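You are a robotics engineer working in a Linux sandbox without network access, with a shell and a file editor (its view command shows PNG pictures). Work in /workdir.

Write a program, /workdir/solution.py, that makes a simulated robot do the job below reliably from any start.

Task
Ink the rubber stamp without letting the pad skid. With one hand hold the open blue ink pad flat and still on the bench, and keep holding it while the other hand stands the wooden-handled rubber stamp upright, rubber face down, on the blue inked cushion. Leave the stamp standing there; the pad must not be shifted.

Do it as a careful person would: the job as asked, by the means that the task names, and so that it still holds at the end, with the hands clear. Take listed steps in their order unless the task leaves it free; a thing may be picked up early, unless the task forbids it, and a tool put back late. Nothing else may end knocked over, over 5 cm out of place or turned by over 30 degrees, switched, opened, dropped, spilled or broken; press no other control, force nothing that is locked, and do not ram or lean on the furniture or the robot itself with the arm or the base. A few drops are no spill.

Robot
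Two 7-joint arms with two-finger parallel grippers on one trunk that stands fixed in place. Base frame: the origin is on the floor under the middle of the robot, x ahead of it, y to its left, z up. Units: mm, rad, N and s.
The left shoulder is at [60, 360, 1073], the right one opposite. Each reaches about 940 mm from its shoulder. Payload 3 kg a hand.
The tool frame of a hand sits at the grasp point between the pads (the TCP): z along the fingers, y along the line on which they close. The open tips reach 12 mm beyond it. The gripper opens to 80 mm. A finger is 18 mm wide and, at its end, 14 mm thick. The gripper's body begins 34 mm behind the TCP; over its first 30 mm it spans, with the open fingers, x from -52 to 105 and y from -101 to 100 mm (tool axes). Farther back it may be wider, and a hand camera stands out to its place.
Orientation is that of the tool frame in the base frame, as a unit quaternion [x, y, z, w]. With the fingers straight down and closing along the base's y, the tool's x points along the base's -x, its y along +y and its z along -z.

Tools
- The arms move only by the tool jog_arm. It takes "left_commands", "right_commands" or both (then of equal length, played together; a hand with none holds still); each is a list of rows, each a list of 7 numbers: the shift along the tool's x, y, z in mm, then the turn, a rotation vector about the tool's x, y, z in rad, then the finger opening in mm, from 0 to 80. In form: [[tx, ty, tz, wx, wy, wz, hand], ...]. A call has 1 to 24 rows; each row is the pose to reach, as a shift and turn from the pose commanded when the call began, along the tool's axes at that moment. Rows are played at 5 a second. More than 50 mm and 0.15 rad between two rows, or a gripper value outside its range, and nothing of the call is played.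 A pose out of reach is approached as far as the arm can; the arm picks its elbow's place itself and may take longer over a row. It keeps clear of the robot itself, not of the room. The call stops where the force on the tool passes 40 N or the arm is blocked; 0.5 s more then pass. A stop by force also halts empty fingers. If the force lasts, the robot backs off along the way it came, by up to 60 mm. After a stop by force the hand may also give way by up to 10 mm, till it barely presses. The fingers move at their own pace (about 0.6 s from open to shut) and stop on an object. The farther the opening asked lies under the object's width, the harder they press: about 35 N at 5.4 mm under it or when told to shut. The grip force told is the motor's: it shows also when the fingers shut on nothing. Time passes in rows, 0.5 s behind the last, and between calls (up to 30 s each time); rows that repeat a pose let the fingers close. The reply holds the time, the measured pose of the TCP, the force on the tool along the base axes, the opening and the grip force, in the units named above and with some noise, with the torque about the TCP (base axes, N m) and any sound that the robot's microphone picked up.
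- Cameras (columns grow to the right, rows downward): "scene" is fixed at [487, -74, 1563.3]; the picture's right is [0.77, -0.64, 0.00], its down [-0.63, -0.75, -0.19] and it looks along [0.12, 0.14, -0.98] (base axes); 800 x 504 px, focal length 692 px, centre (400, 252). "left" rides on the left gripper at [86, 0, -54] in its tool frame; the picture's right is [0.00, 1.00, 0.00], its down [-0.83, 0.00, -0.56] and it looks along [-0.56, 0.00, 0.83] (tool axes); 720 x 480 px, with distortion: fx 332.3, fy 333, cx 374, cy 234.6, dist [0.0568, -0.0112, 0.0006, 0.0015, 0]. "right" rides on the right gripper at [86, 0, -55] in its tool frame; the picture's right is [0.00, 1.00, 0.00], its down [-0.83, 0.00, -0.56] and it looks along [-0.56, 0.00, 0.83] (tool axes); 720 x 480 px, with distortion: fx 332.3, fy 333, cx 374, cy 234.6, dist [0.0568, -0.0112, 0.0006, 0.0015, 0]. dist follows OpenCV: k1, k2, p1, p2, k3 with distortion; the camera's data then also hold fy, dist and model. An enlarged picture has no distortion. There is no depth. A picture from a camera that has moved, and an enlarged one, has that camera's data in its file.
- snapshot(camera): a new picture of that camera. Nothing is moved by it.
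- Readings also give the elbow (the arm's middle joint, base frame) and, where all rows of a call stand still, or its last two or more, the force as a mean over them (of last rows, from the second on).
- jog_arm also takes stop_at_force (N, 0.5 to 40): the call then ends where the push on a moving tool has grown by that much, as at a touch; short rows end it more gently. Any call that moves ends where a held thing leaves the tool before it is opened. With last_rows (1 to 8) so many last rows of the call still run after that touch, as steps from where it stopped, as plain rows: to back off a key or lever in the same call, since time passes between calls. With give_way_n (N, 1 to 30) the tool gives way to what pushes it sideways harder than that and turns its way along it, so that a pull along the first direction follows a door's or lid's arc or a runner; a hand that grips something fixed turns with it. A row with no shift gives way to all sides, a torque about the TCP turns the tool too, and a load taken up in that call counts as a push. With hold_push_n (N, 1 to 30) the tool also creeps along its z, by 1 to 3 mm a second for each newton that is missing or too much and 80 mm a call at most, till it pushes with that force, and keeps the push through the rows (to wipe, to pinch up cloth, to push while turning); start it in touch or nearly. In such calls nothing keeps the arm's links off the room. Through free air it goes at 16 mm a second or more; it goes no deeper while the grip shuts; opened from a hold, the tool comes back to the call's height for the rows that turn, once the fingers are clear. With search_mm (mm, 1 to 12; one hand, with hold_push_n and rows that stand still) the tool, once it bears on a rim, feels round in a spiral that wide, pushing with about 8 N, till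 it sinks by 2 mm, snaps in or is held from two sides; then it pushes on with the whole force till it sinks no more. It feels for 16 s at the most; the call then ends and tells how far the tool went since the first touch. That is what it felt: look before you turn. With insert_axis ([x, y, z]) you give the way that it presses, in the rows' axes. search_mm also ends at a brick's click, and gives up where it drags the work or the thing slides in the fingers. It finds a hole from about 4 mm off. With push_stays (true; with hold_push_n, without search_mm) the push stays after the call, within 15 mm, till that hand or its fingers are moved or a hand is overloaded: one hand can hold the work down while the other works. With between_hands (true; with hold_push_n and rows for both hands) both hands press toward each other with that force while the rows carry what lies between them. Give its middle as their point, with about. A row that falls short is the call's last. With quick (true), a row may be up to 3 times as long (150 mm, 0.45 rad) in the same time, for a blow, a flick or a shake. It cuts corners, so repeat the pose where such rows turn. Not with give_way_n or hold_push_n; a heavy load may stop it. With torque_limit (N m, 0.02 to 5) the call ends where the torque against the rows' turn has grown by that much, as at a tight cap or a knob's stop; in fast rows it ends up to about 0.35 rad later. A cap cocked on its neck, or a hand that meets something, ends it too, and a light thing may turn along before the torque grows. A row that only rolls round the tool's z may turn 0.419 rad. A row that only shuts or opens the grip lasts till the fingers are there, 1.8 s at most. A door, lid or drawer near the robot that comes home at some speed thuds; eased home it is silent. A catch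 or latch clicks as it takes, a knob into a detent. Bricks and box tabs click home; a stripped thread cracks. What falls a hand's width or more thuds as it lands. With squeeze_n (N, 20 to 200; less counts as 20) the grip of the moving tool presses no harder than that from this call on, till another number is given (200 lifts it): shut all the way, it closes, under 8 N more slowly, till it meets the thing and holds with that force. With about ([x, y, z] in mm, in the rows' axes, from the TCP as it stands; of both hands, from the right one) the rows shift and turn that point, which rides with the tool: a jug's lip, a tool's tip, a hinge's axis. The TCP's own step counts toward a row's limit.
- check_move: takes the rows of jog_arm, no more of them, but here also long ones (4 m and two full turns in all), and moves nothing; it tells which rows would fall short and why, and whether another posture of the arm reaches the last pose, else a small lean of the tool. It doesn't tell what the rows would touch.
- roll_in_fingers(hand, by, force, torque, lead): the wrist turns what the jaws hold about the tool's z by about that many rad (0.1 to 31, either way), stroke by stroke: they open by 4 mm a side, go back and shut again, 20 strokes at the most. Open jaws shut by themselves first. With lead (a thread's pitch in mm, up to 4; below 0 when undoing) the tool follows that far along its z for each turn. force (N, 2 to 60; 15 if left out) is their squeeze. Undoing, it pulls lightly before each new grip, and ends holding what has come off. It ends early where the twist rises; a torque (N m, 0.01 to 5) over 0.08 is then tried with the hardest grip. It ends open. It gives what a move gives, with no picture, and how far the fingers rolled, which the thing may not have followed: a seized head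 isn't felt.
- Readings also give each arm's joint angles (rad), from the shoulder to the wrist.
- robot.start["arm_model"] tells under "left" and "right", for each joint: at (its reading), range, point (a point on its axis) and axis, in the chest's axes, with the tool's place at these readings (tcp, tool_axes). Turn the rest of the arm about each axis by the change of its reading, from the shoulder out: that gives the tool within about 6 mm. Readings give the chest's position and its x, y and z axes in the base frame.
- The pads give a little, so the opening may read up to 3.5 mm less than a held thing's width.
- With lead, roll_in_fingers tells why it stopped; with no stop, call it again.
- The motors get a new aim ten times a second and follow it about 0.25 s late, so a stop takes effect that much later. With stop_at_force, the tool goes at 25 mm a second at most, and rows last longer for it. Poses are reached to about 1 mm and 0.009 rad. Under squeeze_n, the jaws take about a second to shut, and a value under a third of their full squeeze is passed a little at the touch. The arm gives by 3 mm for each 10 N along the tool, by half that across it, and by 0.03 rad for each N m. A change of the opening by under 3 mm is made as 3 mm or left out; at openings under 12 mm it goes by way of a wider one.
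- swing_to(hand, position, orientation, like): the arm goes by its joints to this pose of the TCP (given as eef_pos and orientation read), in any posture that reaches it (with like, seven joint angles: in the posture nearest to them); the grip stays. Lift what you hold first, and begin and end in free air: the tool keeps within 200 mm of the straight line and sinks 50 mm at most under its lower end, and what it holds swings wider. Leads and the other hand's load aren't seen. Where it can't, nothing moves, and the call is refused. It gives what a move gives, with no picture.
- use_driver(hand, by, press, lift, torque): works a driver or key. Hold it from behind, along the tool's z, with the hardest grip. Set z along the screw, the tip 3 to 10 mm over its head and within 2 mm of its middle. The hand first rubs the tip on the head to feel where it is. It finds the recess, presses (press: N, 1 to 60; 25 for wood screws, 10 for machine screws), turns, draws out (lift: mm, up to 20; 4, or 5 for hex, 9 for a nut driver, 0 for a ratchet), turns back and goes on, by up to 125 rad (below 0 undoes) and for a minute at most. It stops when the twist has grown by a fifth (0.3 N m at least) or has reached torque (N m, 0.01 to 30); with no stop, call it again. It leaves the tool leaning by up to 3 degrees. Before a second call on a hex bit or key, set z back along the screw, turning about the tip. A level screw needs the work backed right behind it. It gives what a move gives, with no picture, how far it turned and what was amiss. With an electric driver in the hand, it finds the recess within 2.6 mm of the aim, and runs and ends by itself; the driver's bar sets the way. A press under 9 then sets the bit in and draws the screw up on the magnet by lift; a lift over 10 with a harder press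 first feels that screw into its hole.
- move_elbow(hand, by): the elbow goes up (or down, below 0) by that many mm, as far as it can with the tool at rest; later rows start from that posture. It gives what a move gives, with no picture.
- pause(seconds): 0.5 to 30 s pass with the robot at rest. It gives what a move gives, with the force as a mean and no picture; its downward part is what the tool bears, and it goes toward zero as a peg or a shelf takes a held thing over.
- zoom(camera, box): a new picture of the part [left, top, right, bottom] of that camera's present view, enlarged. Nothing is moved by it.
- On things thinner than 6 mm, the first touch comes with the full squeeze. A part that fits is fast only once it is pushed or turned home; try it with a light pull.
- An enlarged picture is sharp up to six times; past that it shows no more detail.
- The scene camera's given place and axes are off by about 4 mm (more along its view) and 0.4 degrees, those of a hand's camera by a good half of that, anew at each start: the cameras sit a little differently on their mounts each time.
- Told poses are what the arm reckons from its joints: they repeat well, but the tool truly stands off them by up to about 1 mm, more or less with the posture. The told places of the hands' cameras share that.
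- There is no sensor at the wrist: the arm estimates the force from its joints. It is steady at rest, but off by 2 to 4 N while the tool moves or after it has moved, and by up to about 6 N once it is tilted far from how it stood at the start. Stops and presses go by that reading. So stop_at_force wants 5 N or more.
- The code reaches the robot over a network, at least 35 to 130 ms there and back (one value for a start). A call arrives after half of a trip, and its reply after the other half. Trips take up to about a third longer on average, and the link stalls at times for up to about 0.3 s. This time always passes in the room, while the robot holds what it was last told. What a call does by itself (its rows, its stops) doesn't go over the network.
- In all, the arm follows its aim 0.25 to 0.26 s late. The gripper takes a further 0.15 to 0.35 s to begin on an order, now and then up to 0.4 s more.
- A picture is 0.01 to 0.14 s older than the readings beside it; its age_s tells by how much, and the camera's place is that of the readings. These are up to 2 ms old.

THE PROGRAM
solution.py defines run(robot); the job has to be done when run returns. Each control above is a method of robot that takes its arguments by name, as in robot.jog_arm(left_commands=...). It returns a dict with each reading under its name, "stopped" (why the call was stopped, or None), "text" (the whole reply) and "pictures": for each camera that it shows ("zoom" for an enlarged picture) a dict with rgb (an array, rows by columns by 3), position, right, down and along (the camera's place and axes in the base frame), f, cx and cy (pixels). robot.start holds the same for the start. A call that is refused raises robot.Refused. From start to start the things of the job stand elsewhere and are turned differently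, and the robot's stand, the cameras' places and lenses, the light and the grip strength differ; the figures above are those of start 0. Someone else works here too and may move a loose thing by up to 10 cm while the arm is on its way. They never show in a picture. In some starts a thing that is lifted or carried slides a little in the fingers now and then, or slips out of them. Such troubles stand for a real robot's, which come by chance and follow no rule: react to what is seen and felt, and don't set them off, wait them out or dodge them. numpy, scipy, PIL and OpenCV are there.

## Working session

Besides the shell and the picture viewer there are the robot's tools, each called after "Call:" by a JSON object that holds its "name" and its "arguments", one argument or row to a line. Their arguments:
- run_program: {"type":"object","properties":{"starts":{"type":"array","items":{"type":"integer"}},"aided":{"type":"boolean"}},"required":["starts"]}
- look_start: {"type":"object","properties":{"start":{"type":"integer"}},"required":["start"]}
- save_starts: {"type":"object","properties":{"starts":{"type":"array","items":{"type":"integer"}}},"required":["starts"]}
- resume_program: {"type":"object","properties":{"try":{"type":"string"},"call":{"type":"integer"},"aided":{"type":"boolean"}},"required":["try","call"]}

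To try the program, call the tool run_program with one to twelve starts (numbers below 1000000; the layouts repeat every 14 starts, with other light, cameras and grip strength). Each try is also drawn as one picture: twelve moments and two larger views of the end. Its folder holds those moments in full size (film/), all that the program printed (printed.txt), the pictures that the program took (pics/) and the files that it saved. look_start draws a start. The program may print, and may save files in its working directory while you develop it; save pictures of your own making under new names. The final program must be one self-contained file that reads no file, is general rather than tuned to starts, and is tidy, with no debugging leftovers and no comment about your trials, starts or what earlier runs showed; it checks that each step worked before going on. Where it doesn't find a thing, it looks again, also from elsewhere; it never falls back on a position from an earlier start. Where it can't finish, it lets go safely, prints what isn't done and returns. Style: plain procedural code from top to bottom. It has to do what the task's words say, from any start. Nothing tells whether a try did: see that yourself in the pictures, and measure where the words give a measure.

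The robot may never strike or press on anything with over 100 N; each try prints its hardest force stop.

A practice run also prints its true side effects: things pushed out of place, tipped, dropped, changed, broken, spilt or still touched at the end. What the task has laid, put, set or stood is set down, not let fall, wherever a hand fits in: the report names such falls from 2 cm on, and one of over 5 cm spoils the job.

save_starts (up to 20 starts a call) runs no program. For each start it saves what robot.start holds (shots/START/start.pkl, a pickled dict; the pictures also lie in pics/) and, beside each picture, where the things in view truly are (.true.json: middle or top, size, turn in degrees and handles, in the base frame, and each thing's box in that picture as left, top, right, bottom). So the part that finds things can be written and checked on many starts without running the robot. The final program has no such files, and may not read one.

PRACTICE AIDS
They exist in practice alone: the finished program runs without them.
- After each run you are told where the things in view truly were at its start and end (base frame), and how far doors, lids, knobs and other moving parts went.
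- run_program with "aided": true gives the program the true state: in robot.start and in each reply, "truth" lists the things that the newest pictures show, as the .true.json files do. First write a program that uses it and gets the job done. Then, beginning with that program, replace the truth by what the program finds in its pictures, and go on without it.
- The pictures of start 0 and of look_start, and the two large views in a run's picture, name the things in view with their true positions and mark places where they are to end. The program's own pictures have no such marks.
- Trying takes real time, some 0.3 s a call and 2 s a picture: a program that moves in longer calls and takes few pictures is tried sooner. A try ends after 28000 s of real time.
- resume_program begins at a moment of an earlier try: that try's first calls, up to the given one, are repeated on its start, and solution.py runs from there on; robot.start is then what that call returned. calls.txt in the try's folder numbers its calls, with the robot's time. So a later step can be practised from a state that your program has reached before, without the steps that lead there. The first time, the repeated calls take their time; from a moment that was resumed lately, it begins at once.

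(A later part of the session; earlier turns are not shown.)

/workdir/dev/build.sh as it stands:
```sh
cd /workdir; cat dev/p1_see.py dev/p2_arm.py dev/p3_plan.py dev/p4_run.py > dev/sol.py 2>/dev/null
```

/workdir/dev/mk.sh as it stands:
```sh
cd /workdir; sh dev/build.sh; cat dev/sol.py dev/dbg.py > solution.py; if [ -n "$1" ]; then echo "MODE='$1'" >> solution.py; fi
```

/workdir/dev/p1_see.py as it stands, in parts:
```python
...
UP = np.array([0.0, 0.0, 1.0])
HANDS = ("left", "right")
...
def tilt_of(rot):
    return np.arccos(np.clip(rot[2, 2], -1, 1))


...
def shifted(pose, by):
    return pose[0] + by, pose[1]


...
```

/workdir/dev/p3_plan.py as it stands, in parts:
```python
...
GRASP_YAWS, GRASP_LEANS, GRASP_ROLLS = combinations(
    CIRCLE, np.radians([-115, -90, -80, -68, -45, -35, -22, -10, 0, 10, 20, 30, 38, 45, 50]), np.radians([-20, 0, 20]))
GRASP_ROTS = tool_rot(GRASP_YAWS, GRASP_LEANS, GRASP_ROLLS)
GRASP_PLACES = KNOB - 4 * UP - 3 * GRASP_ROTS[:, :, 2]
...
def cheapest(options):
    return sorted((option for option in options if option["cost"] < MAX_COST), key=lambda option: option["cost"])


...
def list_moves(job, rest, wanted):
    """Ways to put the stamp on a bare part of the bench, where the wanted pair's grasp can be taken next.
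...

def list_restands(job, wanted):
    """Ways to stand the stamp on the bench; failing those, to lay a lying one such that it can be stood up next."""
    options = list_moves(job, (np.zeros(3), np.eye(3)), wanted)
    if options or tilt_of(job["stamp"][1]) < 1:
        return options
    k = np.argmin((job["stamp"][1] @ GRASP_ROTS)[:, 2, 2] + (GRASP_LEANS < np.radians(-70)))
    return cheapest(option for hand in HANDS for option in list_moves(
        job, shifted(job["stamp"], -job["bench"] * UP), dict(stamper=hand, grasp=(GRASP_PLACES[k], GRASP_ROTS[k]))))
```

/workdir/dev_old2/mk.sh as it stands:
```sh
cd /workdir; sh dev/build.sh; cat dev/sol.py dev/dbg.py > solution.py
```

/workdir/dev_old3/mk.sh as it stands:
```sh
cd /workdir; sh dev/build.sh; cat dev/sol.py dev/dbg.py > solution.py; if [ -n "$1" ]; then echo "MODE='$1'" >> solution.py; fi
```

```bash
cd /workdir; python3 - <<'E'
def rep(a,b):
    global s
    assert s.count(a)==1,(s.count(a),a)
    s=s.replace(a,b)
p='dev/p3_plan.py'; s=open(p).read()
a=s.index('def list_restands')
s=s[:a]+'''def list_restands(job, wanted):
    """Ways to stand the stamp on the bench or, if it lies too badly for that, to turn it round first."""
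    options = list_moves(job, (np.zeros(3), np.eye(3)), wanted)
    if tilt_of(job["stamp"][1]) < 1 or (options and (options[0]["cost"] < 200 or job["restands"])):
        return options
    k = np.argmin((job["stamp"][1] @ GRASP_ROTS)[:, 2, 2] + (GRASP_LEANS < np.radians(-70)))
    lying, next_grasp = shifted(job["stamp"], -job["bench"] * UP), (GRASP_PLACES[k], GRASP_ROTS[k])
    return cheapest(option for hand in HANDS
                    for option in list_moves(job, lying, dict(stamper=hand, grasp=next_grasp))) or options
'''
open(p,'w').write(s)
E
sh dev/mk.sh lay
```

```text
(no output)
```

Call:
{"name": "run_program", "arguments": {
  "starts": [40,45,48,49,50,51,52,53,54,55],
  "aided": true
}}

```text
start 40: the program ran to its end; ended at 205 s after 74 calls; force stops 0; side effects: none; picture: runs/016_start40/film.png
truly, at the start (base frame, mm): ink pad middle [792.0, -76.0, 728.0], turned 86.0 degrees; rubber stamp middle [619.0, 197.0, 759.0], turned 3.0 degrees; ink pad top [828.0, -78.0, 734.0], turned 86.0 degrees; marker pen middle [750.0, -260.0, 729.0], turned 0.0 degrees; jug base middle [628.0, -522.0, 960.0], turned 78.0 degrees; based vacuum jug middle [633.0, -498.0, 841.0], turned 78.0 degrees; jug lid middle [629.0, -519.0, 729.0], turned to 0.0 degrees (shut 0.0, open 70.0)
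truly, at the end (base frame, mm): ink pad middle [793.0, -77.0, 728.0], turned 86.0 degrees; rubber stamp middle [829.0, -89.0, 773.0], turned 86.0 degrees; ink pad top [829.0, -79.0, 734.0], turned 86.0 degrees; jug base middle [628.0, -522.0, 960.0], turned 78.0 degrees; based vacuum jug middle [633.0, -498.0, 841.0], turned 78.0 degrees; jug lid middle [629.0, -519.0, 729.0], turned to 0.0 degrees (shut 0.0, open 70.0); socket wrench middle [638.0, -688.0, 756.0], turned -136.0 degrees
truly, parts that move: jug lid turns from 0 (shut) to 70 (open) degrees: 0 at the start, 0 to 0 on the way, 0 at the end
Setback: test drop
Done: the stamp stands on the cushion.

start 45: the program ran to its end; ended at 544 s after 138 calls; force stops 0; side effects: stamp tipped; picture: runs/016_start45/film.png
truly, at the start (base frame, mm): ink pad middle [709.0, -118.0, 728.0], turned -64.0 degrees; rubber stamp middle [678.0, 46.0, 759.0], turned -131.0 degrees; ink pad top [676.0, -134.0, 734.0], turned -64.0 degrees; jug base middle [678.0, -572.0, 960.0], turned 78.0 degrees; based vacuum jug middle [683.0, -548.0, 841.0], turned 78.0 degrees; socket wrench middle [1000.0, 10.0, 756.0], turned -10.0 degrees; marker pen middle [800.0, -310.0, 729.0], turned 0.0 degrees; jug lid middle [679.0, -569.0, 729.0], turned to 0.0 degrees (shut 0.0, open 70.0)
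truly, at the end (base frame, mm): ink pad middle [713.0, -113.0, 728.0], turned -63.0 degrees; rubber stamp middle [721.0, -112.0, 745.0], turned -109.0 degrees; ink pad top [681.0, -129.0, 734.0], turned -63.0 degrees; jug base middle [678.0, -572.0, 960.0], turned 78.0 degrees; based vacuum jug middle [683.0, -548.0, 841.0], turned 78.0 degrees; jug lid middle [679.0, -569.0, 729.0], turned to 0.0 degrees (shut 0.0, open 70.0)
truly, parts that move: jug lid turns from 0 (shut) to 70 (open) degrees: 0 at the start, 0 to 0 on the way, 0 at the end
Setback: test drop
Setback: the right hand didn't get where it should (stopped in row 3 (right hand): the force on the tool changed by as much as was asked; the commanded pose now lies on the row's line, as far along as the tool got)
Setback: the right hand didn't get where it should (stopped in row 7 (right hand): the force on the tool changed by as much as was asked; the commanded pose now lies on the row's line, as far along as the tool got)
Setback: the right hand didn't get where it should (stopped in row 7 (right hand): the force on the tool changed by as much as was asked; the commanded pose now lies on the row's line, as far along as the tool got)
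Setback: the right hand didn't get where it should (stopped in row 7 (right hand): the force on the tool changed by as much as was asked; the commanded pose now lies on the row's line, as far along as the tool got)
Setback: the right hand didn't get where it should (stopped in row 7 (right hand): the force on the tool changed by as much as was asked; the commanded pose now lies on the row's line, as far along as the tool got)
Setback: the right hand didn't get where it should (stopped in row 7 (right hand): the force on the tool changed by as much as was asked; the commanded pose now lies on the row's line, as far along as the tool got)
Setback: the right hand didn't get where it should (stopped in row 7 (right hand): the force on the tool changed by as much as was asked; the commanded pose now lies on the row's line, as far along as the tool got)
Setback: the right hand didn't get where it should (stopped in row 4 (right hand): the force on the tool changed by as much as was asked; the commanded pose now lies on the row's line, as far along as the tool got)
Setback: the right hand didn't get where it should (stopped in row 7 (right hand): the force on the tool changed by as much as was asked; the commanded pose now lies on the row's line, as far along as the tool got)
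Setback: the right hand didn't get where it should (stopped in row 7 (right hand): the force on the tool changed by as much as was asked; the commanded pose now lies on the row's line, as far along as the tool got)
Setback: the right hand didn't get where it should (stopped in row 7 (right hand): the force on the tool changed by as much as was asked; the commanded pose now lies on the row's line, as far along as the tool got)
Not done: the stamp has not been stood on the cushion of the held pad.

start 48: the program ran to its end; ended at 101 s after 41 calls; force stops 0; side effects: none; picture: runs/016_start48/film.png
truly, at the start (base frame, mm): ink pad middle [680.0, -55.0, 728.0], turned 85.0 degrees; rubber stamp middle [832.0, 172.0, 759.0], turned 108.0 degrees; ink pad top [716.0, -58.0, 734.0], turned 85.0 degrees; jug base middle [678.0, -472.0, 960.0], turned 78.0 degrees; based vacuum jug middle [683.0, -448.0, 841.0], turned 78.0 degrees; marker pen middle [800.0, -210.0, 729.0], turned 0.0 degrees; jug lid middle [679.0, -469.0, 729.0], turned to 0.0 degrees (shut 0.0, open 70.0)
truly, at the end (base frame, mm): ink pad middle [680.0, -55.0, 728.0], turned 85.0 degrees; rubber stamp middle [771.0, 54.0, 759.0], turned 82.0 degrees; ink pad top [716.0, -58.0, 734.0], turned 85.0 degrees; jug base middle [678.0, -472.0, 960.0], turned 78.0 degrees; based vacuum jug middle [683.0, -448.0, 841.0], turned 78.0 degrees; jug lid middle [679.0, -469.0, 729.0], turned to 0.0 degrees (shut 0.0, open 70.0); socket wrench middle [688.0, -638.0, 756.0], turned -136.0 degrees
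truly, parts that move: jug lid turns from 0 (shut) to 70 (open) degrees: 0 at the start, 0 to 0 on the way, 0 at the end
Setback: the left hand didn't get where it should (it fell short)
Setback: the stamp has turned in the fingers
There is no way for both hands to work at the pad, as things lie.
Not done: the stamp has not been stood on the cushion of the held pad.

start 49: the program ran to its end; ended at 131 s after 55 calls; force stops 0; side effects: none; picture: runs/016_start49/film.png
truly, at the start (base frame, mm): ink pad middle [735.0, 54.0, 728.0], turned -137.0 degrees; rubber stamp middle [665.0, 294.0, 759.0], turned -148.0 degrees; ink pad top [710.0, 80.0, 734.0], turned -137.0 degrees; marker pen middle [800.0, -260.0, 729.0], turned 0.0 degrees; based vacuum jug middle [683.0, -498.0, 841.0], turned 78.0 degrees; socket wrench middle [1000.0, 60.0, 756.0], turned -10.0 degrees
truly, at the end (base frame, mm): ink pad middle [735.0, 55.0, 728.0], turned -137.0 degrees; rubber stamp middle [703.0, 87.0, 773.0], turned -151.0 degrees; ink pad top [711.0, 81.0, 734.0], turned -137.0 degrees; jug base middle [678.0, -522.0, 960.0], turned 78.0 degrees; based vacuum jug middle [683.0, -498.0, 841.0], turned 78.0 degrees; jug lid middle [679.0, -519.0, 729.0], turned to 0.0 degrees (shut 0.0, open 70.0)
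truly, parts that move: jug lid turns from 0 (shut) to 70 (open) degrees: 0 at the start, 0 to 0 on the way, 0 at the end
Setback: test drop
Done: the stamp stands on the cushion.

start 50: the program ran to its end; ended at 271 s after 102 calls; force stops 0; side effects: none; picture: runs/016_start50/film.png
truly, at the start (base frame, mm): ink pad middle [837.0, -14.0, 728.0], turned 21.0 degrees; rubber stamp middle [748.0, 164.0, 759.0], turned 130.0 degrees; ink pad top [850.0, -48.0, 734.0], turned 21.0 degrees; jug base middle [728.0, -522.0, 960.0], turned 78.0 degrees; based vacuum jug middle [733.0, -498.0, 841.0], turned 78.0 degrees; jug lid middle [729.0, -519.0, 729.0], turned to 0.0 degrees (shut 0.0, open 70.0); marker pen middle [850.0, -260.0, 729.0], turned 0.0 degrees
truly, at the end (base frame, mm): ink pad middle [838.0, -15.0, 728.0], turned 21.0 degrees; rubber stamp middle [842.0, -53.0, 773.0], turned -159.0 degrees; ink pad top [851.0, -48.0, 734.0], turned 21.0 degrees; jug base middle [728.0, -522.0, 960.0], turned 78.0 degrees; based vacuum jug middle [733.0, -498.0, 841.0], turned 78.0 degrees; jug lid middle [729.0, -519.0, 729.0], turned to 0.0 degrees (shut 0.0, open 70.0)
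truly, parts that move: jug lid turns from 0 (shut) to 70 (open) degrees: 0 at the start, 0 to 0 on the way, 0 at the end
Setback: test drop
Setback: the stamp isn't where it was
Done: the stamp stands on the cushion.

start 51: the program ran to its end; ended at 184 s after 72 calls; force stops 0; side effects: none; picture: runs/016_start51/film.png
truly, at the start (base frame, mm): ink pad middle [729.0, -18.0, 728.0], turned 107.0 degrees; rubber stamp middle [681.0, 209.0, 759.0], turned 120.0 degrees; ink pad top [764.0, -7.0, 734.0], turned 107.0 degrees; marker pen middle [800.0, -260.0, 729.0], turned 0.0 degrees; based vacuum jug middle [683.0, -498.0, 841.0], turned 78.0 degrees; jug lid middle [679.0, -519.0, 729.0], turned to 0.0 degrees (shut 0.0, open 70.0)
truly, at the end (base frame, mm): ink pad middle [729.0, -19.0, 728.0], turned 107.0 degrees; rubber stamp middle [762.0, 3.0, 773.0], turned 107.0 degrees; ink pad top [764.0, -8.0, 734.0], turned 107.0 degrees; jug base middle [678.0, -522.0, 960.0], turned 78.0 degrees; based vacuum jug middle [683.0, -498.0, 841.0], turned 78.0 degrees; jug lid middle [679.0, -519.0, 729.0], turned to 0.0 degrees (shut 0.0, open 70.0)
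truly, parts that move: jug lid turns from 0 (shut) to 70 (open) degrees: 0 at the start, 0 to 0 on the way, 0 at the end
Setback: test drop
Done: the stamp stands on the cushion.

start 52: the program ran to its end; ended at 236 s after 94 calls; force stops 0; side effects: none; picture: runs/016_start52/film.png
truly, at the start (base frame, mm): ink pad middle [731.0, 178.0, 728.0], turned -93.0 degrees; rubber stamp middle [596.0, 242.0, 759.0], turned -70.0 degrees; ink pad top [695.0, 180.0, 734.0], turned -93.0 degrees; marker pen middle [750.0, -210.0, 729.0], turned 0.0 degrees; based vacuum jug middle [633.0, -448.0, 841.0], turned 78.0 degrees
truly, at the end (base frame, mm): ink pad middle [731.0, 178.0, 728.0], turned -93.0 degrees; rubber stamp middle [694.0, 167.0, 773.0], turned -91.0 degrees; ink pad top [695.0, 179.0, 734.0], turned -93.0 degrees; jug base middle [628.0, -472.0, 960.0], turned 78.0 degrees; based vacuum jug middle [633.0, -448.0, 841.0], turned 78.0 degrees; jug lid middle [629.0, -469.0, 729.0], turned to 0.0 degrees (shut 0.0, open 70.0); socket wrench middle [638.0, -638.0, 756.0], turned -136.0 degrees
truly, parts that move: jug lid turns from 0 (shut) to 70 (open) degrees: 0 at the start, 0 to 0 on the way, 0 at the end
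Setback: test drop
Setback: the stamp isn't where it was
Done: the stamp stands on the cushion.

start 53: the program ran to its end; ended at 232 s after 80 calls; force stops 0; side effects: none; picture: runs/016_start53/film.png
truly, at the start (base frame, mm): ink pad middle [646.0, -117.0, 728.0], turned 104.0 degrees; rubber stamp middle [739.0, 348.0, 759.0], turned -138.0 degrees; ink pad top [681.0, -108.0, 734.0], turned 104.0 degrees; marker pen middle [750.0, -260.0, 729.0], turned 0.0 degrees; based vacuum jug middle [633.0, -498.0, 841.0], turned 78.0 degrees; socket wrench middle [950.0, 60.0, 756.0], turned -10.0 degrees; jug lid middle [629.0, -519.0, 729.0], turned to 0.0 degrees (shut 0.0, open 70.0); baseless vacuum jug middle [942.0, 592.0, 841.0], turned 30.0 degrees
truly, at the end (base frame, mm): ink pad middle [647.0, -116.0, 728.0], turned 104.0 degrees; rubber stamp middle [684.0, -108.0, 773.0], turned -77.0 degrees; ink pad top [682.0, -108.0, 734.0], turned 104.0 degrees; jug base middle [628.0, -522.0, 960.0], turned 78.0 degrees; based vacuum jug middle [633.0, -498.0, 841.0], turned 78.0 degrees; jug lid middle [629.0, -519.0, 729.0], turned to 0.0 degrees (shut 0.0, open 70.0); socket wrench middle [638.0, -688.0, 756.0], turned -136.0 degrees
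truly, parts that move: jug lid turns from 0 (shut) to 70 (open) degrees: 0 at the start, 0 to 0 on the way, 0 at the end
Setback: test drop
Setback: the stamp isn't between the fingers
Setback: the stamp isn't between the fingers
Done: the stamp stands on the cushion.

start 54: the program ran to its end; ended at 183 s after 65 calls; force stops 0; side effects: none; picture: runs/016_start54/film.png
truly, at the start (base frame, mm): ink pad middle [792.0, -76.0, 728.0], turned 87.0 degrees; rubber stamp middle [619.0, 197.0, 759.0], turned 4.0 degrees; ink pad top [828.0, -78.0, 734.0], turned 87.0 degrees; based vacuum jug middle [633.0, -498.0, 841.0], turned 78.0 degrees; marker pen middle [750.0, -260.0, 729.0], turned 0.0 degrees; jug lid middle [629.0, -519.0, 729.0], turned to 0.0 degrees (shut 0.0, open 70.0); socket wrench middle [950.0, 60.0, 756.0], turned -10.0 degrees
truly, at the end (base frame, mm): ink pad middle [793.0, -77.0, 728.0], turned 87.0 degrees; rubber stamp middle [829.0, -88.0, 773.0], turned 85.0 degrees; ink pad top [829.0, -79.0, 734.0], turned 87.0 degrees; jug base middle [628.0, -522.0, 960.0], turned 78.0 degrees; based vacuum jug middle [633.0, -498.0, 841.0], turned 78.0 degrees; jug lid middle [629.0, -519.0, 729.0], turned to 0.0 degrees (shut 0.0, open 70.0); socket wrench middle [638.0, -688.0, 756.0], turned -136.0 degrees
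truly, parts that move: jug lid turns from 0 (shut) to 70 (open) degrees: 0 at the start, 0 to 0 on the way, 0 at the end
Setback: test drop
Setback: the stamp isn't between the fingers
Done: the stamp stands on the cushion.

start 55: the program ran to its end; ended at 95 s after 38 calls; force stops 0; side effects: none; picture: runs/016_start55/film.png
truly, at the start (base frame, mm): ink pad middle [714.0, -38.0, 728.0], turned 34.0 degrees; rubber stamp middle [725.0, 104.0, 759.0], turned 11.0 degrees; ink pad top [735.0, -68.0, 734.0], turned 34.0 degrees; marker pen middle [850.0, -260.0, 729.0], turned 0.0 degrees; based vacuum jug middle [733.0, -498.0, 841.0], turned 78.0 degrees; jug lid middle [729.0, -519.0, 729.0], turned to 0.0 degrees (shut 0.0, open 70.0)
truly, at the end (base frame, mm): ink pad middle [714.0, -39.0, 728.0], turned 35.0 degrees; rubber stamp middle [736.0, -68.0, 773.0], turned 33.0 degrees; ink pad top [735.0, -68.0, 734.0], turned 35.0 degrees; jug base middle [728.0, -522.0, 960.0], turned 78.0 degrees; based vacuum jug middle [733.0, -498.0, 841.0], turned 78.0 degrees; jug lid middle [729.0, -519.0, 729.0], turned to 0.0 degrees (shut 0.0, open 70.0)
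truly, parts that move: jug lid turns from 0 (shut) to 70 (open) degrees: 0 at the start, 0 to 0 on the way, 0 at the end
Setback: the right hand didn't get where it should (it fell short)
Done: the stamp stands on the cushion.
```

```bash
cd /workdir; for s in 48 53 54; do echo "=== $s"; grep -v "blue" runs/016_start$s/log.txt | cut -c1-210 | head -75; done
```

```text
=== 48
[1] check: every row is in reach
STATE pad [723. -62. 723.] 85 stamp [837. 167. 723.] tilt 0 carrier None
PLAN left cost 73 pick [ 93. -22.  -0.] set [ 70. -22.  -0.] hold [40. 24.  0.] [-36.  89.  18.] goal [10.  0. 14.] aside [ 60. 104.   0.] bench 723.4
[2] 18.1 r n8 [430.0 -450.2 1050.0] F[1.5 1.0 -0.4] w80.0 g0.1 q[-0.0 -0.5 -0.2 2.6 -0.1 1.0 -0.1]    
[3] 22.5 l n19 [835.6 185.2 844.6] F[1.9 0.5 2.3] w80.0 g0.1 q[0.1 1.1 0.0 1.0 0.4 1.0 1.5]    
    fit02 left wood [834.3 171.6 717. ] yaw 109 tilt 0.0 c 0.98 moved [-2.8  4.2 -6.5] err [ 2.3 -0.4 -3. ] yaw 1 true tilt 0
[5] 26.4 l n7 [833.9 173.0 777.5] F[1.2 0.3 1.2] w80.0 g0.0 q[0.2 1.2 0.0 0.9 0.4 1.0 1.5] {'stop_at_force': 9}   
    fit03 left wood [834.3 171.3 714.9] yaw 109 tilt 0.0 c 0.96 moved [ 0.  -0.3 -2. ] err [ 2.3 -0.7 -5.1] yaw 1 true tilt 0
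[7] 27.6 l n1 [834.3 172.3 775.6] F[1.9 -0.5 0.4] w80.0 g0.1 q[0.2 1.2 0.0 0.9 0.4 1.0 1.5] {'stop_at_force': 9}   
[8] 29.3 l n3 [834.8 172.4 776.2] F[1.7 -0.1 1.9] w30.1 g26.1 q[0.2 1.2 0.0 0.9 0.4 1.0 1.6]    
[9] 30.7 l n4 [834.2 172.6 805.4] F[2.7 -0.7 1.0] w29.9 g25.6 q[0.2 1.1 0.0 1.0 0.4 1.0 1.6]    
[10] 35.1 l n24 [832.5 170.6 805.4] F[2.6 -0.4 1.0] w29.9 g25.9 q[0.1 1.4 0.1 0.5 0.3 1.3 1.3]    
Setback: the left hand didn't get where it should (it fell short)
[14] check: every row is in reach
STATE pad [722. -63. 715.] 85 stamp [832. 170. 714.] tilt 0 carrier left
PLAN left cost 55 pick [ 73. -22.  -0.] set [ 70. -22.  -0.] hold [40. 24.  0.] [-36.  89.  18.] goal [10.  0. 14.] aside [ 60. 104.   0.] bench 714.9
[15] 47.2 l n6 [783.9 52.0 805.5] F[2.5 -0.3 0.1] w29.9 g26.0 q[0.3 1.2 0.1 0.9 0.3 1.1 1.4]    
[16] 50.4 r n13 [628.5 -92.1 857.4] F[1.3 -2.8 0.9] w80.0 g0.1 q[0.3 0.5 0.2 2.2 0.3 0.1 -0.6]    
[18] 52.3 r n3 [627.1 -89.3 777.5] F[1.5 -0.4 -0.5] w80.0 g0.1 q[0.3 0.7 0.2 2.1 0.3 -0.1 -0.6]    
[20] 54.8 r n3 [626.8 -89.0 777.3] F[1.3 -0.6 -0.1] w0.0 g17.4 q[0.3 0.7 0.2 2.1 0.3 -0.1 -0.6]    
[21] 55.7 r n2 [630.1 -89.2 755.2] F[1.0 -2.0 0.9] w0.0 g17.7 q[0.2 0.8 0.2 2.1 0.3 -0.1 -0.6]    
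[22] 58.0 r n14 [630.4 -89.5 739.1] F[0.1 -1.4 1.3] w0.0 g17.6 q[0.2 0.8 0.2 2.1 0.3 -0.1 -0.6] {'stop_at_force': 5} stopped in row 8 (right hand): the force on the tool changed by as much as   
[23] 59.2 r n14 [630.5 -89.7 739.1] F[0.0 -1.4 1.6] w0.0 g17.7 q[0.2 0.8 0.2 2.1 0.3 -0.1 -0.6] {'stop_at_force': 5} stopped in row 3 (right hand): the force on the tool changed by as much as   
[24] 61.4 r n8 [630.8 -89.5 739.0] F[-1.6 -1.9 7.3] w0.0 g17.8 q[0.2 0.8 0.2 2.1 0.3 -0.1 -0.6] {'hold_push_n': 8, 'push_stays': True}   
    fit08 left wood [784.8  50.9 734.9] yaw 82 tilt 4.6 c 0.98 moved [ 2.1  0.3 -9.6] err [ 1.1 -4.1  1.8] yaw 1 true tilt 1
[27] 65.0 l n8 [718.4 -48.9 815.3] F[2.8 0.1 0.1] w29.7 g25.8 q[0.4 1.0 0.1 1.1 0.3 0.9 1.5]   | other F[-0.1, -0.5, 8.7] press 8 
    fit10 left wood [730.2 -17.8 763.9] yaw 83 tilt 39.5 c 0.95 moved [10.3 32.  19.5] err [-1.3 -7.5  7. ] yaw -1 true tilt 46
[29] 67.8 l n9 [782.7 52.6 806.7] F[2.1 0.0 0.6] w29.4 g25.8 q[0.3 1.2 0.1 0.9 0.3 1.1 1.4]   | other F[1.1, -1.9, 8.4] press 8 
[30] 69.6 r n6 [630.3 -89.8 859.3] F[1.3 -1.7 -0.6] w0.0 g17.7 q[0.3 0.5 0.2 2.2 0.3 0.1 -0.5]    
[31] 72.8 r n13 [428.3 -449.1 1050.5] F[2.4 -0.9 0.0] w79.6 g0.0 q[0.0 -0.5 -0.2 2.6 -0.1 1.0 -0.1]    
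Setback: the stamp has turned in the fingers
STATE pad [722. -64. 715.] 85 stamp [794.  84. 724.] tilt 39 carrier left
PLAN none
There is no way for both hands to work at the pad, as things lie.
[35] 90.5 l n14 [782.4 52.4 794.4] F[4.0 -0.5 2.4] w29.4 g25.6 q[0.3 1.2 0.1 0.9 0.3 1.1 1.4] {'stop_at_force': 5} stopped in row 3 (left hand): the force on the tool changed by as much as w  
[36] 91.6 l n14 [782.7 51.8 793.6] F[1.1 -0.1 0.7] w29.4 g26.1 q[0.3 1.2 0.1 0.9 0.3 1.1 1.4] {'stop_at_force': 5} stopped in row 2 (left hand): the force on the tool changed by as much as w  
[37] 92.6 l n14 [783.7 52.4 792.9] F[1.3 -0.7 0.5] w29.4 g26.1 q[0.3 1.2 0.1 0.9 0.3 1.1 1.4] {'stop_at_force': 5} stopped in row 2 (left hand): the force on the tool changed by as much as w  
[38] 93.7 l n14 [783.2 52.5 792.9] F[2.4 -0.9 1.7] w29.4 g25.9 q[0.3 1.2 0.1 0.9 0.3 1.1 1.4] {'stop_at_force': 5} stopped in row 2 (left hand): the force on the tool changed by as much as w  
[39] 95.2 l n3 [783.2 52.5 792.9] F[2.6 -1.0 1.5] w56.4 g0.0 q[0.3 1.2 0.1 0.9 0.3 1.1 1.4]    
[40] 97.0 l n6 [783.0 53.0 917.3] F[2.9 0.5 1.1] w56.4 g0.1 q[0.3 1.0 0.1 0.9 0.3 1.2 1.4]    
[41] 100.8 l n16 [430.1 448.9 1049.3] F[2.2 -1.1 1.8] w80.0 g0.0 q[-0.1 -0.5 -0.2 2.6 -0.1 1.0 -0.2]    
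Not done: the stamp has not been stood on the cushion of the held pad.
=== 53
[1] check: every row is in reach
STATE pad [ 678. -103.  726.] 103 stamp [737. 353. 726.] tilt 0 carrier None
PLAN left cost 55 pick [-2. 10. -0.] set [-122.   10.   -0.] hold [28. 24. -0.] [-34.  91.  18.] goal [ 0.  0. 14.] aside [ 60. 104.   0.] bench 726.3
[2] 23.3 r n9 [430.3 -450.9 1049.9] F[0.8 -0.3 -2.0] w80.1 g0.0 q[-0.0 -0.5 -0.2 2.6 -0.1 1.0 -0.1]    
[3] 25.2 l n6 [728.3 353.9 850.0] F[0.1 1.2 0.6] w80.1 g0.1 q[-0.0 0.6 0.0 1.9 -0.0 0.5 -0.0]    
    fit03 left wood [734.6 349.1 718.7] yaw 43 tilt 0.0 c 0.96 moved [-2.2 -4.1 -7.6] err [-4.4  1.1 -1.3] yaw 1 true tilt 0
[5] 29.1 l n8 [734.1 348.4 779.6] F[0.0 0.8 0.0] w80.1 g0.0 q[-0.0 0.8 0.0 1.8 -0.0 0.4 0.0] {'stop_at_force': 9}   
    fit04 left wood [737.1 348.5 717.9] yaw 42 tilt 0.0 c 0.73 moved [ 2.5 -0.6 -0.8] err [-1.9  0.5 -2.1] yaw 0 true tilt 0
[7] 30.3 l n1 [736.9 349.0 778.2] F[-1.0 0.7 0.1] w80.1 g0.2 q[-0.0 0.8 0.0 1.8 -0.0 0.4 -0.0] {'stop_at_force': 9}   
[8] 32.0 l n3 [736.8 349.1 778.2] F[-1.0 0.6 0.2] w29.5 g28.5 q[-0.0 0.8 0.0 1.8 -0.0 0.4 -0.0]    
[9] 33.4 l n4 [736.9 349.4 808.5] F[-0.9 0.1 -2.1] w29.5 g27.7 q[-0.0 0.7 0.0 1.8 -0.0 0.4 -0.0]    
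[10] 38.8 l n24 [737.9 41.7 809.2] F[0.4 0.5 -0.4] w29.5 g27.9 q[0.2 0.9 0.3 1.5 -0.7 0.5 -1.2]    
[11] 41.2 l n9 [737.4 41.6 785.0] F[-1.0 2.2 -0.6] w29.5 g27.9 q[0.7 0.9 -0.3 1.6 -1.4 0.3 -0.3]    
[12] 42.9 l n3 [737.7 41.8 783.5] F[-0.8 1.5 0.2] w80.1 g0.0 q[0.7 0.9 -0.3 1.6 -1.4 0.3 -0.3]    
Setback: test drop
[13] 44.9 l n6 [737.7 42.5 909.3] F[-1.0 0.5 -0.8] w80.1 g0.0 q[0.6 0.7 -0.2 1.7 -1.3 0.4 -0.6]    
[14] 50.2 l n24 [475.1 392.2 1028.5] F[-0.6 1.1 -0.3] w80.1 g0.1 q[0.3 -0.3 -0.3 2.5 -0.2 1.0 -0.2]    
[15] 51.6 l n4 [429.9 449.6 1050.4] F[-1.0 0.4 -0.8] w80.1 g0.0 q[0.2 -0.5 -0.4 2.6 -0.2 1.0 -0.1]    
[16] 53.0 l n0 [429.9 449.9 1050.3] F[-0.8 -0.2 -0.2] w80.1 g0.0 q[-0.2 -0.5 0.0 2.6 0.0 1.0 -0.2] {'hand': 'left'}   
STATE pad [ 678. -106.  718.] 103 stamp [779.  64. 734.] tilt 90 carrier None
PLAN restand left cost 70 pick [22. 22.  0.] set [-120.  -68.    0.] at [690. 150. 718.]
[20] 82.6 l n17 [709.9 35.9 797.4] F[-0.9 0.9 0.3] w80.1 g0.0 q[0.4 0.8 0.1 1.6 -0.7 0.5 1.4]    
    fit08 left wood [779.2  60.6 734.9] yaw -69 tilt 90.0 c 0.93 moved [ 0.1 -3.9  1. ] err [-3.2 -1.4 -1.1] yaw 0 true tilt 89
[22] 85.9 l n7 [722.9 40.3 737.1] F[-1.6 0.8 -0.5] w80.1 g0.1 q[0.4 1.0 0.1 1.5 -0.7 0.5 1.4] {'stop_at_force': 9}   
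    fit09 left wood [779.4  60.8 733.2] yaw -69 tilt 90.0 c 0.88 moved [ 0.3  0.2 -1.7] err [-3.1 -0.9 -2.8] yaw -0 true tilt 89
[24] 87.0 l n1 [724.7 39.6 736.0] F[-0.7 0.0 -0.9] w80.1 g0.0 q[0.4 1.0 0.1 1.5 -0.8 0.5 1.4] {'stop_at_force': 9}   
[25] 88.7 l n3 [724.5 39.5 736.0] F[-0.8 -0.2 -0.9] w30.1 g27.7 q[0.4 1.0 0.1 1.5 -0.8 0.5 1.4]    
[26] 90.3 l n5 [724.1 39.9 783.8] F[-0.8 -0.4 -0.8] w30.1 g28.3 q[0.4 0.9 0.1 1.5 -0.7 0.6 1.4]    
[27] 94.9 l n24 [707.0 94.0 795.5] F[-0.4 1.2 0.1] w0.0 g22.4 q[0.2 1.1 0.5 1.0 -0.6 1.5 -0.2]  stopped in row 21 (left hand): the held thing left the tool; the commanded   
Setback: the stamp isn't between the fingers
[28] 96.7 l n6 [707.0 94.3 920.3] F[0.6 -0.2 -0.4] w0.0 g21.8 q[0.2 1.0 0.5 1.0 -0.5 1.6 -0.3]    
[29] 100.1 l n14 [430.0 449.9 1050.2] F[0.6 0.3 0.5] w79.4 g0.1 q[-0.6 -0.5 0.3 2.6 0.2 1.0 -0.4]    
STATE pad [ 678. -106.  718.] 103 stamp [738.  73. 734.] tilt 90 carrier None
PLAN restand right cost 146 pick [95. 10.  0.] set [135. -80.   0.] at [630.  30. 718.]
[33] 126.9 r n19 [743.1 7.9 799.7] F[-0.9 -1.2 -1.6] w80.1 g0.0 q[0.4 1.1 0.2 1.1 0.0 0.9 -1.2]    
    fit13 right wood [741.6  66.2 740.4] yaw 4 tilt 90.0 c 0.94 moved [ 3.8 -7.1  6.5] err [ 0.6 -2.6  4.4] yaw -1 true tilt 89
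[35] 130.2 r n6 [746.5 7.3 743.7] F[1.1 -0.7 -0.9] w80.1 g0.2 q[0.4 1.2 0.2 1.0 0.0 0.8 -1.2] {'stop_at_force': 9}   
    fit14 right wood [741.5  64.4 739.4] yaw 5 tilt 90.0 c 0.92 moved [-0.1 -1.9 -1. ] err [ 0.7 -4.5  3.4] yaw -0 true tilt 89
[37] 131.2 r n1 [746.2 6.1 742.0] F[0.9 -0.5 -1.5] w80.1 g0.1 q[0.4 1.2 0.2 1.0 0.0 0.8 -1.2] {'stop_at_force': 9}   
[38] 133.0 r n3 [746.0 5.8 742.0] F[0.7 -0.5 -1.7] w30.1 g27.7 q[0.4 1.2 0.2 1.1 0.0 0.8 -1.2]    
[39] 134.6 r n5 [745.3 6.4 790.5] F[0.5 -0.7 -1.7] w30.1 g28.0 q[0.3 1.1 0.2 1.1 0.0 0.9 -1.2]    
[40] 139.3 r n23 [640.0 28.1 805.0] F[0.9 -0.4 0.1] w0.0 g18.8 q[1.2 1.1 -0.4 1.4 -0.9 1.2 -0.8]  stopped in row 21 (right hand): the held thing left the tool; the commanded  
Setback: the stamp isn't between the fingers
[41] 141.1 r n6 [639.8 27.9 930.0] F[1.3 0.5 0.4] w0.0 g19.2 q[1.2 0.9 -0.5 1.5 -1.0 1.3 -0.9]    
[42] 146.4 r n24 [471.5 -353.8 1025.9] F[-0.5 -0.2 -0.9] w79.9 g0.1 q[0.8 -0.3 -0.7 2.4 -0.3 1.2 -0.2]    
[43] 148.2 r n6 [429.5 -450.4 1049.7] F[-0.6 -0.1 -1.3] w79.9 g0.2 q[0.5 -0.6 -0.7 2.6 -0.4 1.1 0.1]    
[44] 150.1 r n0 [429.8 -450.1 1050.1] F[0.0 0.3 -1.5] w79.9 g0.1 q[-0.2 -0.5 0.0 2.6 0.0 1.0 -0.2] {'hand': 'right'}   
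[48] check: every row is in reach
STATE pad [ 678. -105.  718.] 103 stamp [639.  46. 718.] tilt 0 carrier None
PLAN left cost 38 pick [-7. 20.  0.] set [-122.   20.    0.] hold [28. 15.  0.] [-34.  89.  17.] goal [ 0.  0. 14.] aside [  0. 120.   0.] bench 717.9
[49] 177.9 l n16 [622.3 47.7 839.1] F[-0.8 1.1 0.4] w79.4 g0.1 q[0.1 0.6 0.4 2.0 -1.0 0.4 1.1]    
    fit18 left wood [641.3  45.8 717.2] yaw 40 tilt 0.0 c 0.96 moved [ 1.9 -0.2 -0.7] err [-1.7 -0.2 -2.8] yaw 0 true tilt 0
[51] 181.4 l n7 [641.3 46.0 778.9] F[-0.1 0.1 0.0] w79.4 g0.0 q[0.1 0.8 0.3 1.9 -1.1 0.4 1.2] {'stop_at_force': 9}   
    fit19 left wood [641.9  46.  717. ] yaw 41 tilt 0.0 c 0.93 moved [ 0.6  0.3 -0.2] err [-1.1  0.  -3. ] yaw 1 true tilt 0
[53] 182.4 l n1 [640.3 46.1 777.1] F[-0.4 1.2 -0.8] w79.4 g0.2 q[0.1 0.8 0.3 1.9 -1.1 0.4 1.3] {'stop_at_force': 9}   
[54] 184.2 l n3 [640.4 46.1 777.1] F[-0.5 1.2 -0.9] w29.9 g28.3 q[0.1 0.8 0.3 1.9 -1.1 0.4 1.3]    
[55] 185.6 l n4 [640.9 45.9 807.0] F[-1.0 -0.2 -0.2] w29.9 g27.9 q[0.1 0.7 0.4 1.9 -1.0 0.4 1.2]    
[56] 189.7 l n18 [678.2 15.6 808.3] F[0.4 -0.4 0.5] w29.9 g28.7 q[-0.3 1.3 1.1 1.4 -0.8 1.0 -1.3]    
[57] 193.3 r n11 [597.6 -159.0 859.7] F[0.5 -0.2 -3.6] w79.9 g0.0 q[0.1 0.4 0.2 2.3 -0.1 0.2 -0.1]    
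[59] 194.9 r n3 [600.8 -163.0 779.0] F[-0.2 -0.2 -0.6] w79.9 g0.0 q[0.2 0.6 0.1 2.3 -0.2 0.1 -0.1]    
[61] 198.2 r n3 [601.7 -162.2 779.1] F[-0.1 -0.9 -0.7] w0.0 g21.9 q[0.2 0.6 0.1 2.3 -0.2 0.1 -0.1]    
[62] 199.2 r n2 [602.7 -163.2 756.1] F[-0.7 -1.1 -0.5] w0.0 g21.4 q[0.2 0.6 0.1 2.2 -0.2 0.0 -0.0]    
[63] 201.8 r n14 [603.3 -163.2 738.1] F[-0.6 -0.2 0.2] w0.0 g22.5 q[0.2 0.7 0.1 2.2 -0.2 0.0 -0.0] {'stop_at_force': 5} stopped in row 10 (right hand): the force on the tool changed by as much as  
[64] 204.0 r n8 [603.7 -163.0 737.9] F[-0.8 -0.9 7.4] w0.0 g21.7 q[0.2 0.7 0.1 2.2 -0.2 -0.0 -0.0] {'hold_push_n': 8, 'push_stays': True}   
    fit22 left wood [675.7  14.9 748.6] yaw -77 tilt 1.8 c 0.90 moved [-1.3  0.6  0.3] err [ 0.5  2.8 -2.4] yaw 1 true tilt 0
[67] 207.2 l n8 [685.7 -106.5 807.0] F[0.6 -0.7 0.4] w29.9 g28.9 q[0.1 1.4 1.0 1.0 -0.7 1.1 -1.3]   | other F[-0.4, -0.4, 7.2] press 8 
    fit24 left wood [ 683.9 -106.8  747.4] yaw -77 tilt 1.5 c 0.93 moved [0.4 0.5 0.2] err [ 0.7  2.8 -2.6] yaw 1 true tilt 0
[70] 209.0 l n1 [686.5 -105.3 806.9] F[0.1 -0.4 0.8] w29.9 g28.1 q[0.1 1.4 1.0 1.0 -0.7 1.1 -1.3]   | other F[-0.8, -1.0, 7.5] press 8 
[71] 211.4 l n14 [685.6 -105.2 791.4] F[-0.7 -0.9 1.0] w29.9 g28.0 q[0.1 1.4 1.0 1.0 -0.7 1.1 -1.3] {'stop_at_force': 5} stopped in row 9 (left hand): the force on the tool changed by as much as w | other F[-0.
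[72] 213.0 l n3 [685.5 -105.2 791.5] F[-0.6 -0.8 1.0] w55.9 g0.1 q[0.1 1.4 1.0 1.0 -0.7 1.1 -1.3]   | other F[-0.5, -0.7, 7.4] press 8 
[73] 215.9 l n12 [685.6 26.1 901.4] F[0.3 0.7 -0.3] w55.9 g0.0 q[-0.4 1.1 1.1 1.4 -0.7 1.1 -1.4]   | other F[-0.4, -1.2, 6.7] press 8 
[74] 221.6 l n21 [430.7 449.6 1051.1] F[-1.4 0.7 -1.0] w79.9 g0.2 q[-2.4 0.8 2.3 2.6 -0.6 1.2 0.3]   | other F[-0.9, -0.7, 7.8] press 8 
[75] 226.5 l n0 [430.4 449.8 1049.9] F[0.2 -0.1 0.5] w79.9 g0.1 q[-0.2 -0.5 0.0 2.6 -0.0 1.0 -0.2] {'hand': 'left'}  | other F[-0.5, -0.8, 7.6] press 8 
[76] 228.3 r n6 [603.0 -163.3 857.8] F[0.5 0.8 -1.9] w0.0 g22.0 q[0.1 0.4 0.2 2.3 -0.1 0.2 -0.1]    
[77] 231.2 r n11 [429.9 -450.4 1049.8] F[1.1 -0.6 -2.5] w79.6 g0.0 q[-0.2 -0.5 -0.0 2.6 -0.0 1.0 -0.2]    
=== 54
[1] check: every row is in reach
STATE pad [825. -69. 717.] 87 stamp [614. 207. 717.] tilt 0 carrier None
PLAN right cost 131 pick [ 49.  20. -20.] set [132.  20. -20.] hold [-48.  15.   0.] [35. 74. 17.] goal [-10.   0.  14.] aside [-147.  -85.    0.] bench 716.9
[2] 32.4 l n9 [429.5 449.9 1049.1] F[0.0 -0.4 0.8] w80.0 g0.1 q[-0.1 -0.5 -0.1 2.6 -0.1 1.0 -0.2]    
[3] 36.2 r n16 [592.1 207.0 835.8] F[-0.9 0.4 1.4] w80.0 g0.1 q[0.7 0.9 0.1 1.4 -0.8 0.6 0.7]    
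    fit03 right wood [622.2 195.  717.6] yaw 5 tilt 0.0 c 0.96 moved [  8.1 -12.5   0.7] err [ 3.2 -2.  -2.4] yaw 1 true tilt 0
[5] 39.7 r n7 [620.4 193.7 777.8] F[0.4 0.0 0.4] w80.0 g0.0 q[0.7 1.0 0.1 1.3 -0.8 0.6 0.6] {'stop_at_force': 9}   
    fit04 right wood [622.8 195.2 717.6] yaw 5 tilt 0.0 c 0.88 moved [0.6 0.2 0. ] err [ 3.8 -1.8 -2.4] yaw 1 true tilt 0
[7] 40.7 r n1 [621.1 195.9 778.2] F[-0.9 -0.8 0.6] w80.0 g0.1 q[0.7 1.1 0.1 1.3 -0.8 0.6 0.6] {'stop_at_force': 9}   
[8] 42.7 r n3 [621.3 195.9 778.3] F[-0.2 -1.2 0.7] w29.8 g40.9 q[0.7 1.1 0.1 1.3 -0.8 0.6 0.6]    
[9] 44.1 r n4 [621.8 195.1 808.2] F[-0.3 0.2 -0.3] w29.8 g41.3 q[0.7 1.0 0.1 1.3 -0.8 0.6 0.6]    
[10] 49.5 r n24 [649.3 14.8 808.5] F[0.4 0.8 -0.1] w29.8 g41.0 q[-0.3 1.2 0.8 1.9 -0.8 -0.2 0.1]    
[11] 50.7 r n3 [649.9 14.7 782.7] F[1.1 0.5 0.4] w29.8 g41.1 q[-0.4 1.3 0.8 1.8 -0.9 -0.2 0.1]    
[12] 52.5 r n3 [649.8 14.8 782.9] F[1.5 0.5 0.3] w79.5 g0.0 q[-0.4 1.3 0.8 1.8 -0.9 -0.2 0.1]    
Setback: test drop
[13] 54.2 r n6 [649.6 13.8 907.9] F[0.7 0.1 0.2] w79.5 g0.0 q[-0.5 1.1 1.0 2.0 -0.8 -0.1 0.2]    
[14] 57.8 r n15 [431.4 -449.8 1048.7] F[0.0 0.6 0.6] w79.5 g0.0 q[-2.3 0.9 2.2 2.6 -0.7 1.3 0.3]    
[15] 62.7 r n0 [430.2 -449.7 1050.3] F[0.2 0.3 -0.5] w79.5 g0.1 q[-0.2 -0.5 0.0 2.6 0.0 1.0 -0.2] {'hand': 'right'}   
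STATE pad [825. -69. 718.] 87 stamp [625.  58. 734.] tilt 90 carrier None
PLAN restand right cost 52 pick [-69. -40.  -0.] set [-15.  50.   0.] at [720.  90. 718.]
[19] 90.8 r n19 [657.3 -26.5 786.8] F[1.4 1.6 0.8] w79.5 g0.0 q[0.1 0.9 0.4 1.6 0.6 0.8 1.1]    
    fit08 right wood [623.2  58.6 734.2] yaw 21 tilt 90.0 c 0.95 moved [-1.9  0.3  0.6] err [-2.9  0.2 -1.8] yaw -0 true tilt 89
[21] 94.2 r n6 [644.2 2.9 736.0] F[1.1 1.3 -0.8] w79.5 g0.0 q[0.1 1.0 0.4 1.6 0.6 0.7 1.1] {'stop_at_force': 9}   
    fit09 right wood [623.2  59.2 733.1] yaw 21 tilt 90.0 c 0.92 moved [-0.   0.6 -1. ] err [-2.8  0.8 -2.9] yaw -0 true tilt 89
[23] 95.2 r n1 [645.0 3.3 735.6] F[0.7 0.8 0.4] w79.5 g0.1 q[0.1 1.0 0.4 1.5 0.6 0.7 1.1] {'stop_at_force': 9}   
[24] 97.4 r n3 [644.7 3.7 735.8] F[1.6 2.0 0.3] w29.8 g40.7 q[0.1 1.0 0.4 1.5 0.6 0.7 1.1]    
[25] 98.9 r n5 [644.9 3.5 783.3] F[0.8 0.9 -1.2] w29.8 g40.7 q[0.1 0.9 0.4 1.6 0.6 0.8 1.1]    
[26] 100.6 r n24 [661.5 22.1 788.5] F[1.0 0.9 0.8] w0.0 g31.2 q[0.4 0.9 0.2 1.4 0.3 0.9 1.3]  stopped in row 6 (right hand): the held thing left the tool; the commanded   
Setback: the stamp isn't between the fingers
[27] 102.4 r n6 [661.5 21.7 913.3] F[1.6 1.6 -0.5] w0.0 g30.9 q[0.4 0.7 0.2 1.5 0.3 1.0 1.3]    
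[28] 106.2 r n16 [430.3 -450.0 1051.2] F[0.6 0.3 0.1] w80.0 g0.0 q[-0.0 -0.5 -0.2 2.6 -0.1 1.0 -0.2]    
[32] check: every row is in reach
STATE pad [824. -69. 718.] 87 stamp [668.   9. 718.] tilt 0 carrier None
PLAN right cost 79 pick [23. 20.  0.] set [87. 20.  0.] hold [-78.  24.  -0.] [38. 87. 18.] goal [-10.   0.  14.] aside [-147.  -85.    0.] bench 717.6
[33] 131.6 r n17 [653.5 1.8 835.6] F[-0.5 -0.5 0.6] w80.0 g0.1 q[0.5 0.7 0.1 1.9 -0.3 0.3 0.4]    
    fit13 right wood [674.8  -2.2 716. ] yaw 22 tilt 0.0 c 0.97 moved [  6.6 -10.9  -1.6] err [ 2.8 -2.2 -4. ] yaw 0 true tilt 0
[35] 135.0 r n7 [673.9 -3.0 777.0] F[1.0 0.5 0.7] w80.0 g0.1 q[0.5 0.8 0.0 1.8 -0.3 0.2 0.4] {'stop_at_force': 9}   
    fit14 right wood [674.8  -2.3 715.8] yaw 23 tilt 0.0 c 0.92 moved [ 0.  -0.1 -0.2] err [ 2.8 -2.3 -4.2] yaw 1 true tilt 0
[37] 136.1 r n1 [673.5 -2.7 777.2] F[0.9 -0.4 1.6] w80.0 g0.1 q[0.5 0.8 0.1 1.8 -0.3 0.2 0.4] {'stop_at_force': 9}   
[38] 137.9 r n3 [673.6 -2.9 777.2] F[0.8 0.3 1.6] w29.8 g41.1 q[0.5 0.8 0.1 1.8 -0.3 0.2 0.4]    
[39] 139.3 r n4 [674.0 -2.9 806.8] F[0.5 0.4 0.3] w29.8 g41.2 q[0.4 0.8 0.1 1.8 -0.3 0.2 0.4]    
[40] 141.9 r n10 [676.1 -165.1 807.1] F[1.0 0.2 -0.9] w29.8 g40.6 q[-0.5 0.9 0.8 1.9 -0.4 0.5 -1.1]    
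[41] 145.8 l n17 [739.0 -26.2 858.7] F[0.8 0.5 2.2] w80.0 g0.1 q[0.2 0.9 0.3 1.4 0.2 0.6 -1.1]    
[43] 147.7 l n3 [742.2 -36.6 778.6] F[0.2 -1.3 0.7] w80.0 g0.0 q[0.3 1.1 0.3 1.3 0.2 0.6 -1.1]    
[45] 150.3 l n3 [742.2 -36.5 778.8] F[0.1 -1.4 1.2] w0.0 g31.7 q[0.3 1.1 0.3 1.3 0.2 0.6 -1.1]    
[46] 151.2 l n2 [743.2 -40.2 756.1] F[0.0 0.1 3.0] w0.0 g31.9 q[0.3 1.1 0.3 1.2 0.2 0.6 -1.1]    
[47] 153.7 l n14 [743.8 -40.3 739.0] F[-0.7 -0.6 3.5] w0.0 g31.8 q[0.3 1.2 0.3 1.2 0.1 0.5 -1.1] {'stop_at_force': 5} stopped in row 9 (left hand): the force on the tool changed by as much as w  
[48] 155.1 l n14 [744.1 -40.3 739.0] F[-0.4 -0.6 3.4] w0.0 g31.4 q[0.3 1.2 0.3 1.2 0.1 0.5 -1.1] {'stop_at_force': 5} stopped in row 4 (left hand): the force on the tool changed by as much as w  
[49] 157.3 l n8 [744.3 -40.6 738.9] F[-1.3 -0.3 7.7] w0.0 g31.5 q[0.3 1.2 0.3 1.2 0.1 0.5 -1.1] {'hold_push_n': 8, 'push_stays': True}   
    fit17 right wood [ 678.5 -164.8  746.8] yaw 86 tilt 0.6 c 0.96 moved [ 1.8 -1.2  0.9] err [ 2.6 -0.2 -3.2] yaw -0 true tilt 1
[52] 161.1 r n11 [827.5 -87.8 805.6] F[0.8 1.4 -0.5] w29.8 g41.5 q[-0.0 1.3 0.7 0.8 -0.4 1.0 -1.2]   | other F[0.7, -0.9, 8.3] press 8 
    fit19 right wood [829.2 -87.3 745. ] yaw 85 tilt 2.4 c 0.91 moved [-0.3  0.7 -0.1] err [ 2.8 -0.8 -3. ] yaw 1 true tilt 1
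[55] 162.6 r n1 [830.4 -87.7 806.1] F[1.2 0.6 0.1] w29.8 g40.6 q[-0.0 1.3 0.7 0.8 -0.4 1.0 -1.2]   | other F[0.6, -1.1, 6.9] press 8 
[56] 165.3 r n14 [830.6 -87.5 791.2] F[1.0 1.0 0.2] w29.8 g40.9 q[-0.0 1.4 0.7 0.8 -0.4 1.0 -1.2] {'stop_at_force': 5} stopped in row 11 (right hand): the force on the tool changed by as much as | other F[-1.2,
[57] 166.8 r n3 [830.5 -87.6 791.3] F[0.9 1.1 -0.3] w55.7 g0.0 q[-0.0 1.4 0.7 0.8 -0.4 1.0 -1.2]   | other F[-1.1, -1.3, 9.0] press 8 
[58] 170.6 r n16 [675.4 -179.8 899.9] F[1.5 0.4 -0.2] w55.7 g0.1 q[-0.6 0.7 0.9 1.9 -0.3 0.7 -1.1]   | other F[-1.1, 0.2, 7.5] press 8 
[59] 174.5 r n16 [431.5 -451.1 1049.7] F[0.3 2.1 -0.2] w79.7 g0.0 q[-1.1 -0.7 0.8 2.6 0.5 1.1 -0.7]   | other F[-0.6, 0.0, 8.8] press 8 
[60] 176.6 r n0 [429.6 -450.2 1050.3] F[0.1 0.9 0.7] w79.7 g0.0 q[-0.2 -0.5 0.0 2.6 -0.0 1.0 -0.2] {'hand': 'right'}  | other F[-0.9, -1.0, 7.6] press 8 
[61] 178.4 l n6 [744.1 -40.4 859.9] F[0.4 -0.6 1.4] w0.0 g32.0 q[0.3 0.9 0.3 1.3 0.1 0.7 -1.0]    
[62] 182.9 l n18 [430.8 451.0 1049.5] F[0.5 -0.8 0.1] w80.0 g0.1 q[-0.1 -0.5 -0.1 2.6 -0.1 1.0 -0.2]    
    fit22 scene wood [828.9 -79.  728.8] yaw 85 tilt 0.0 c 0.90 moved [2.5 0.9 0. ] err [-0.1  9.  -5.2] yaw 0 true tilt 0
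Done: the stamp stands on the cushion.
```

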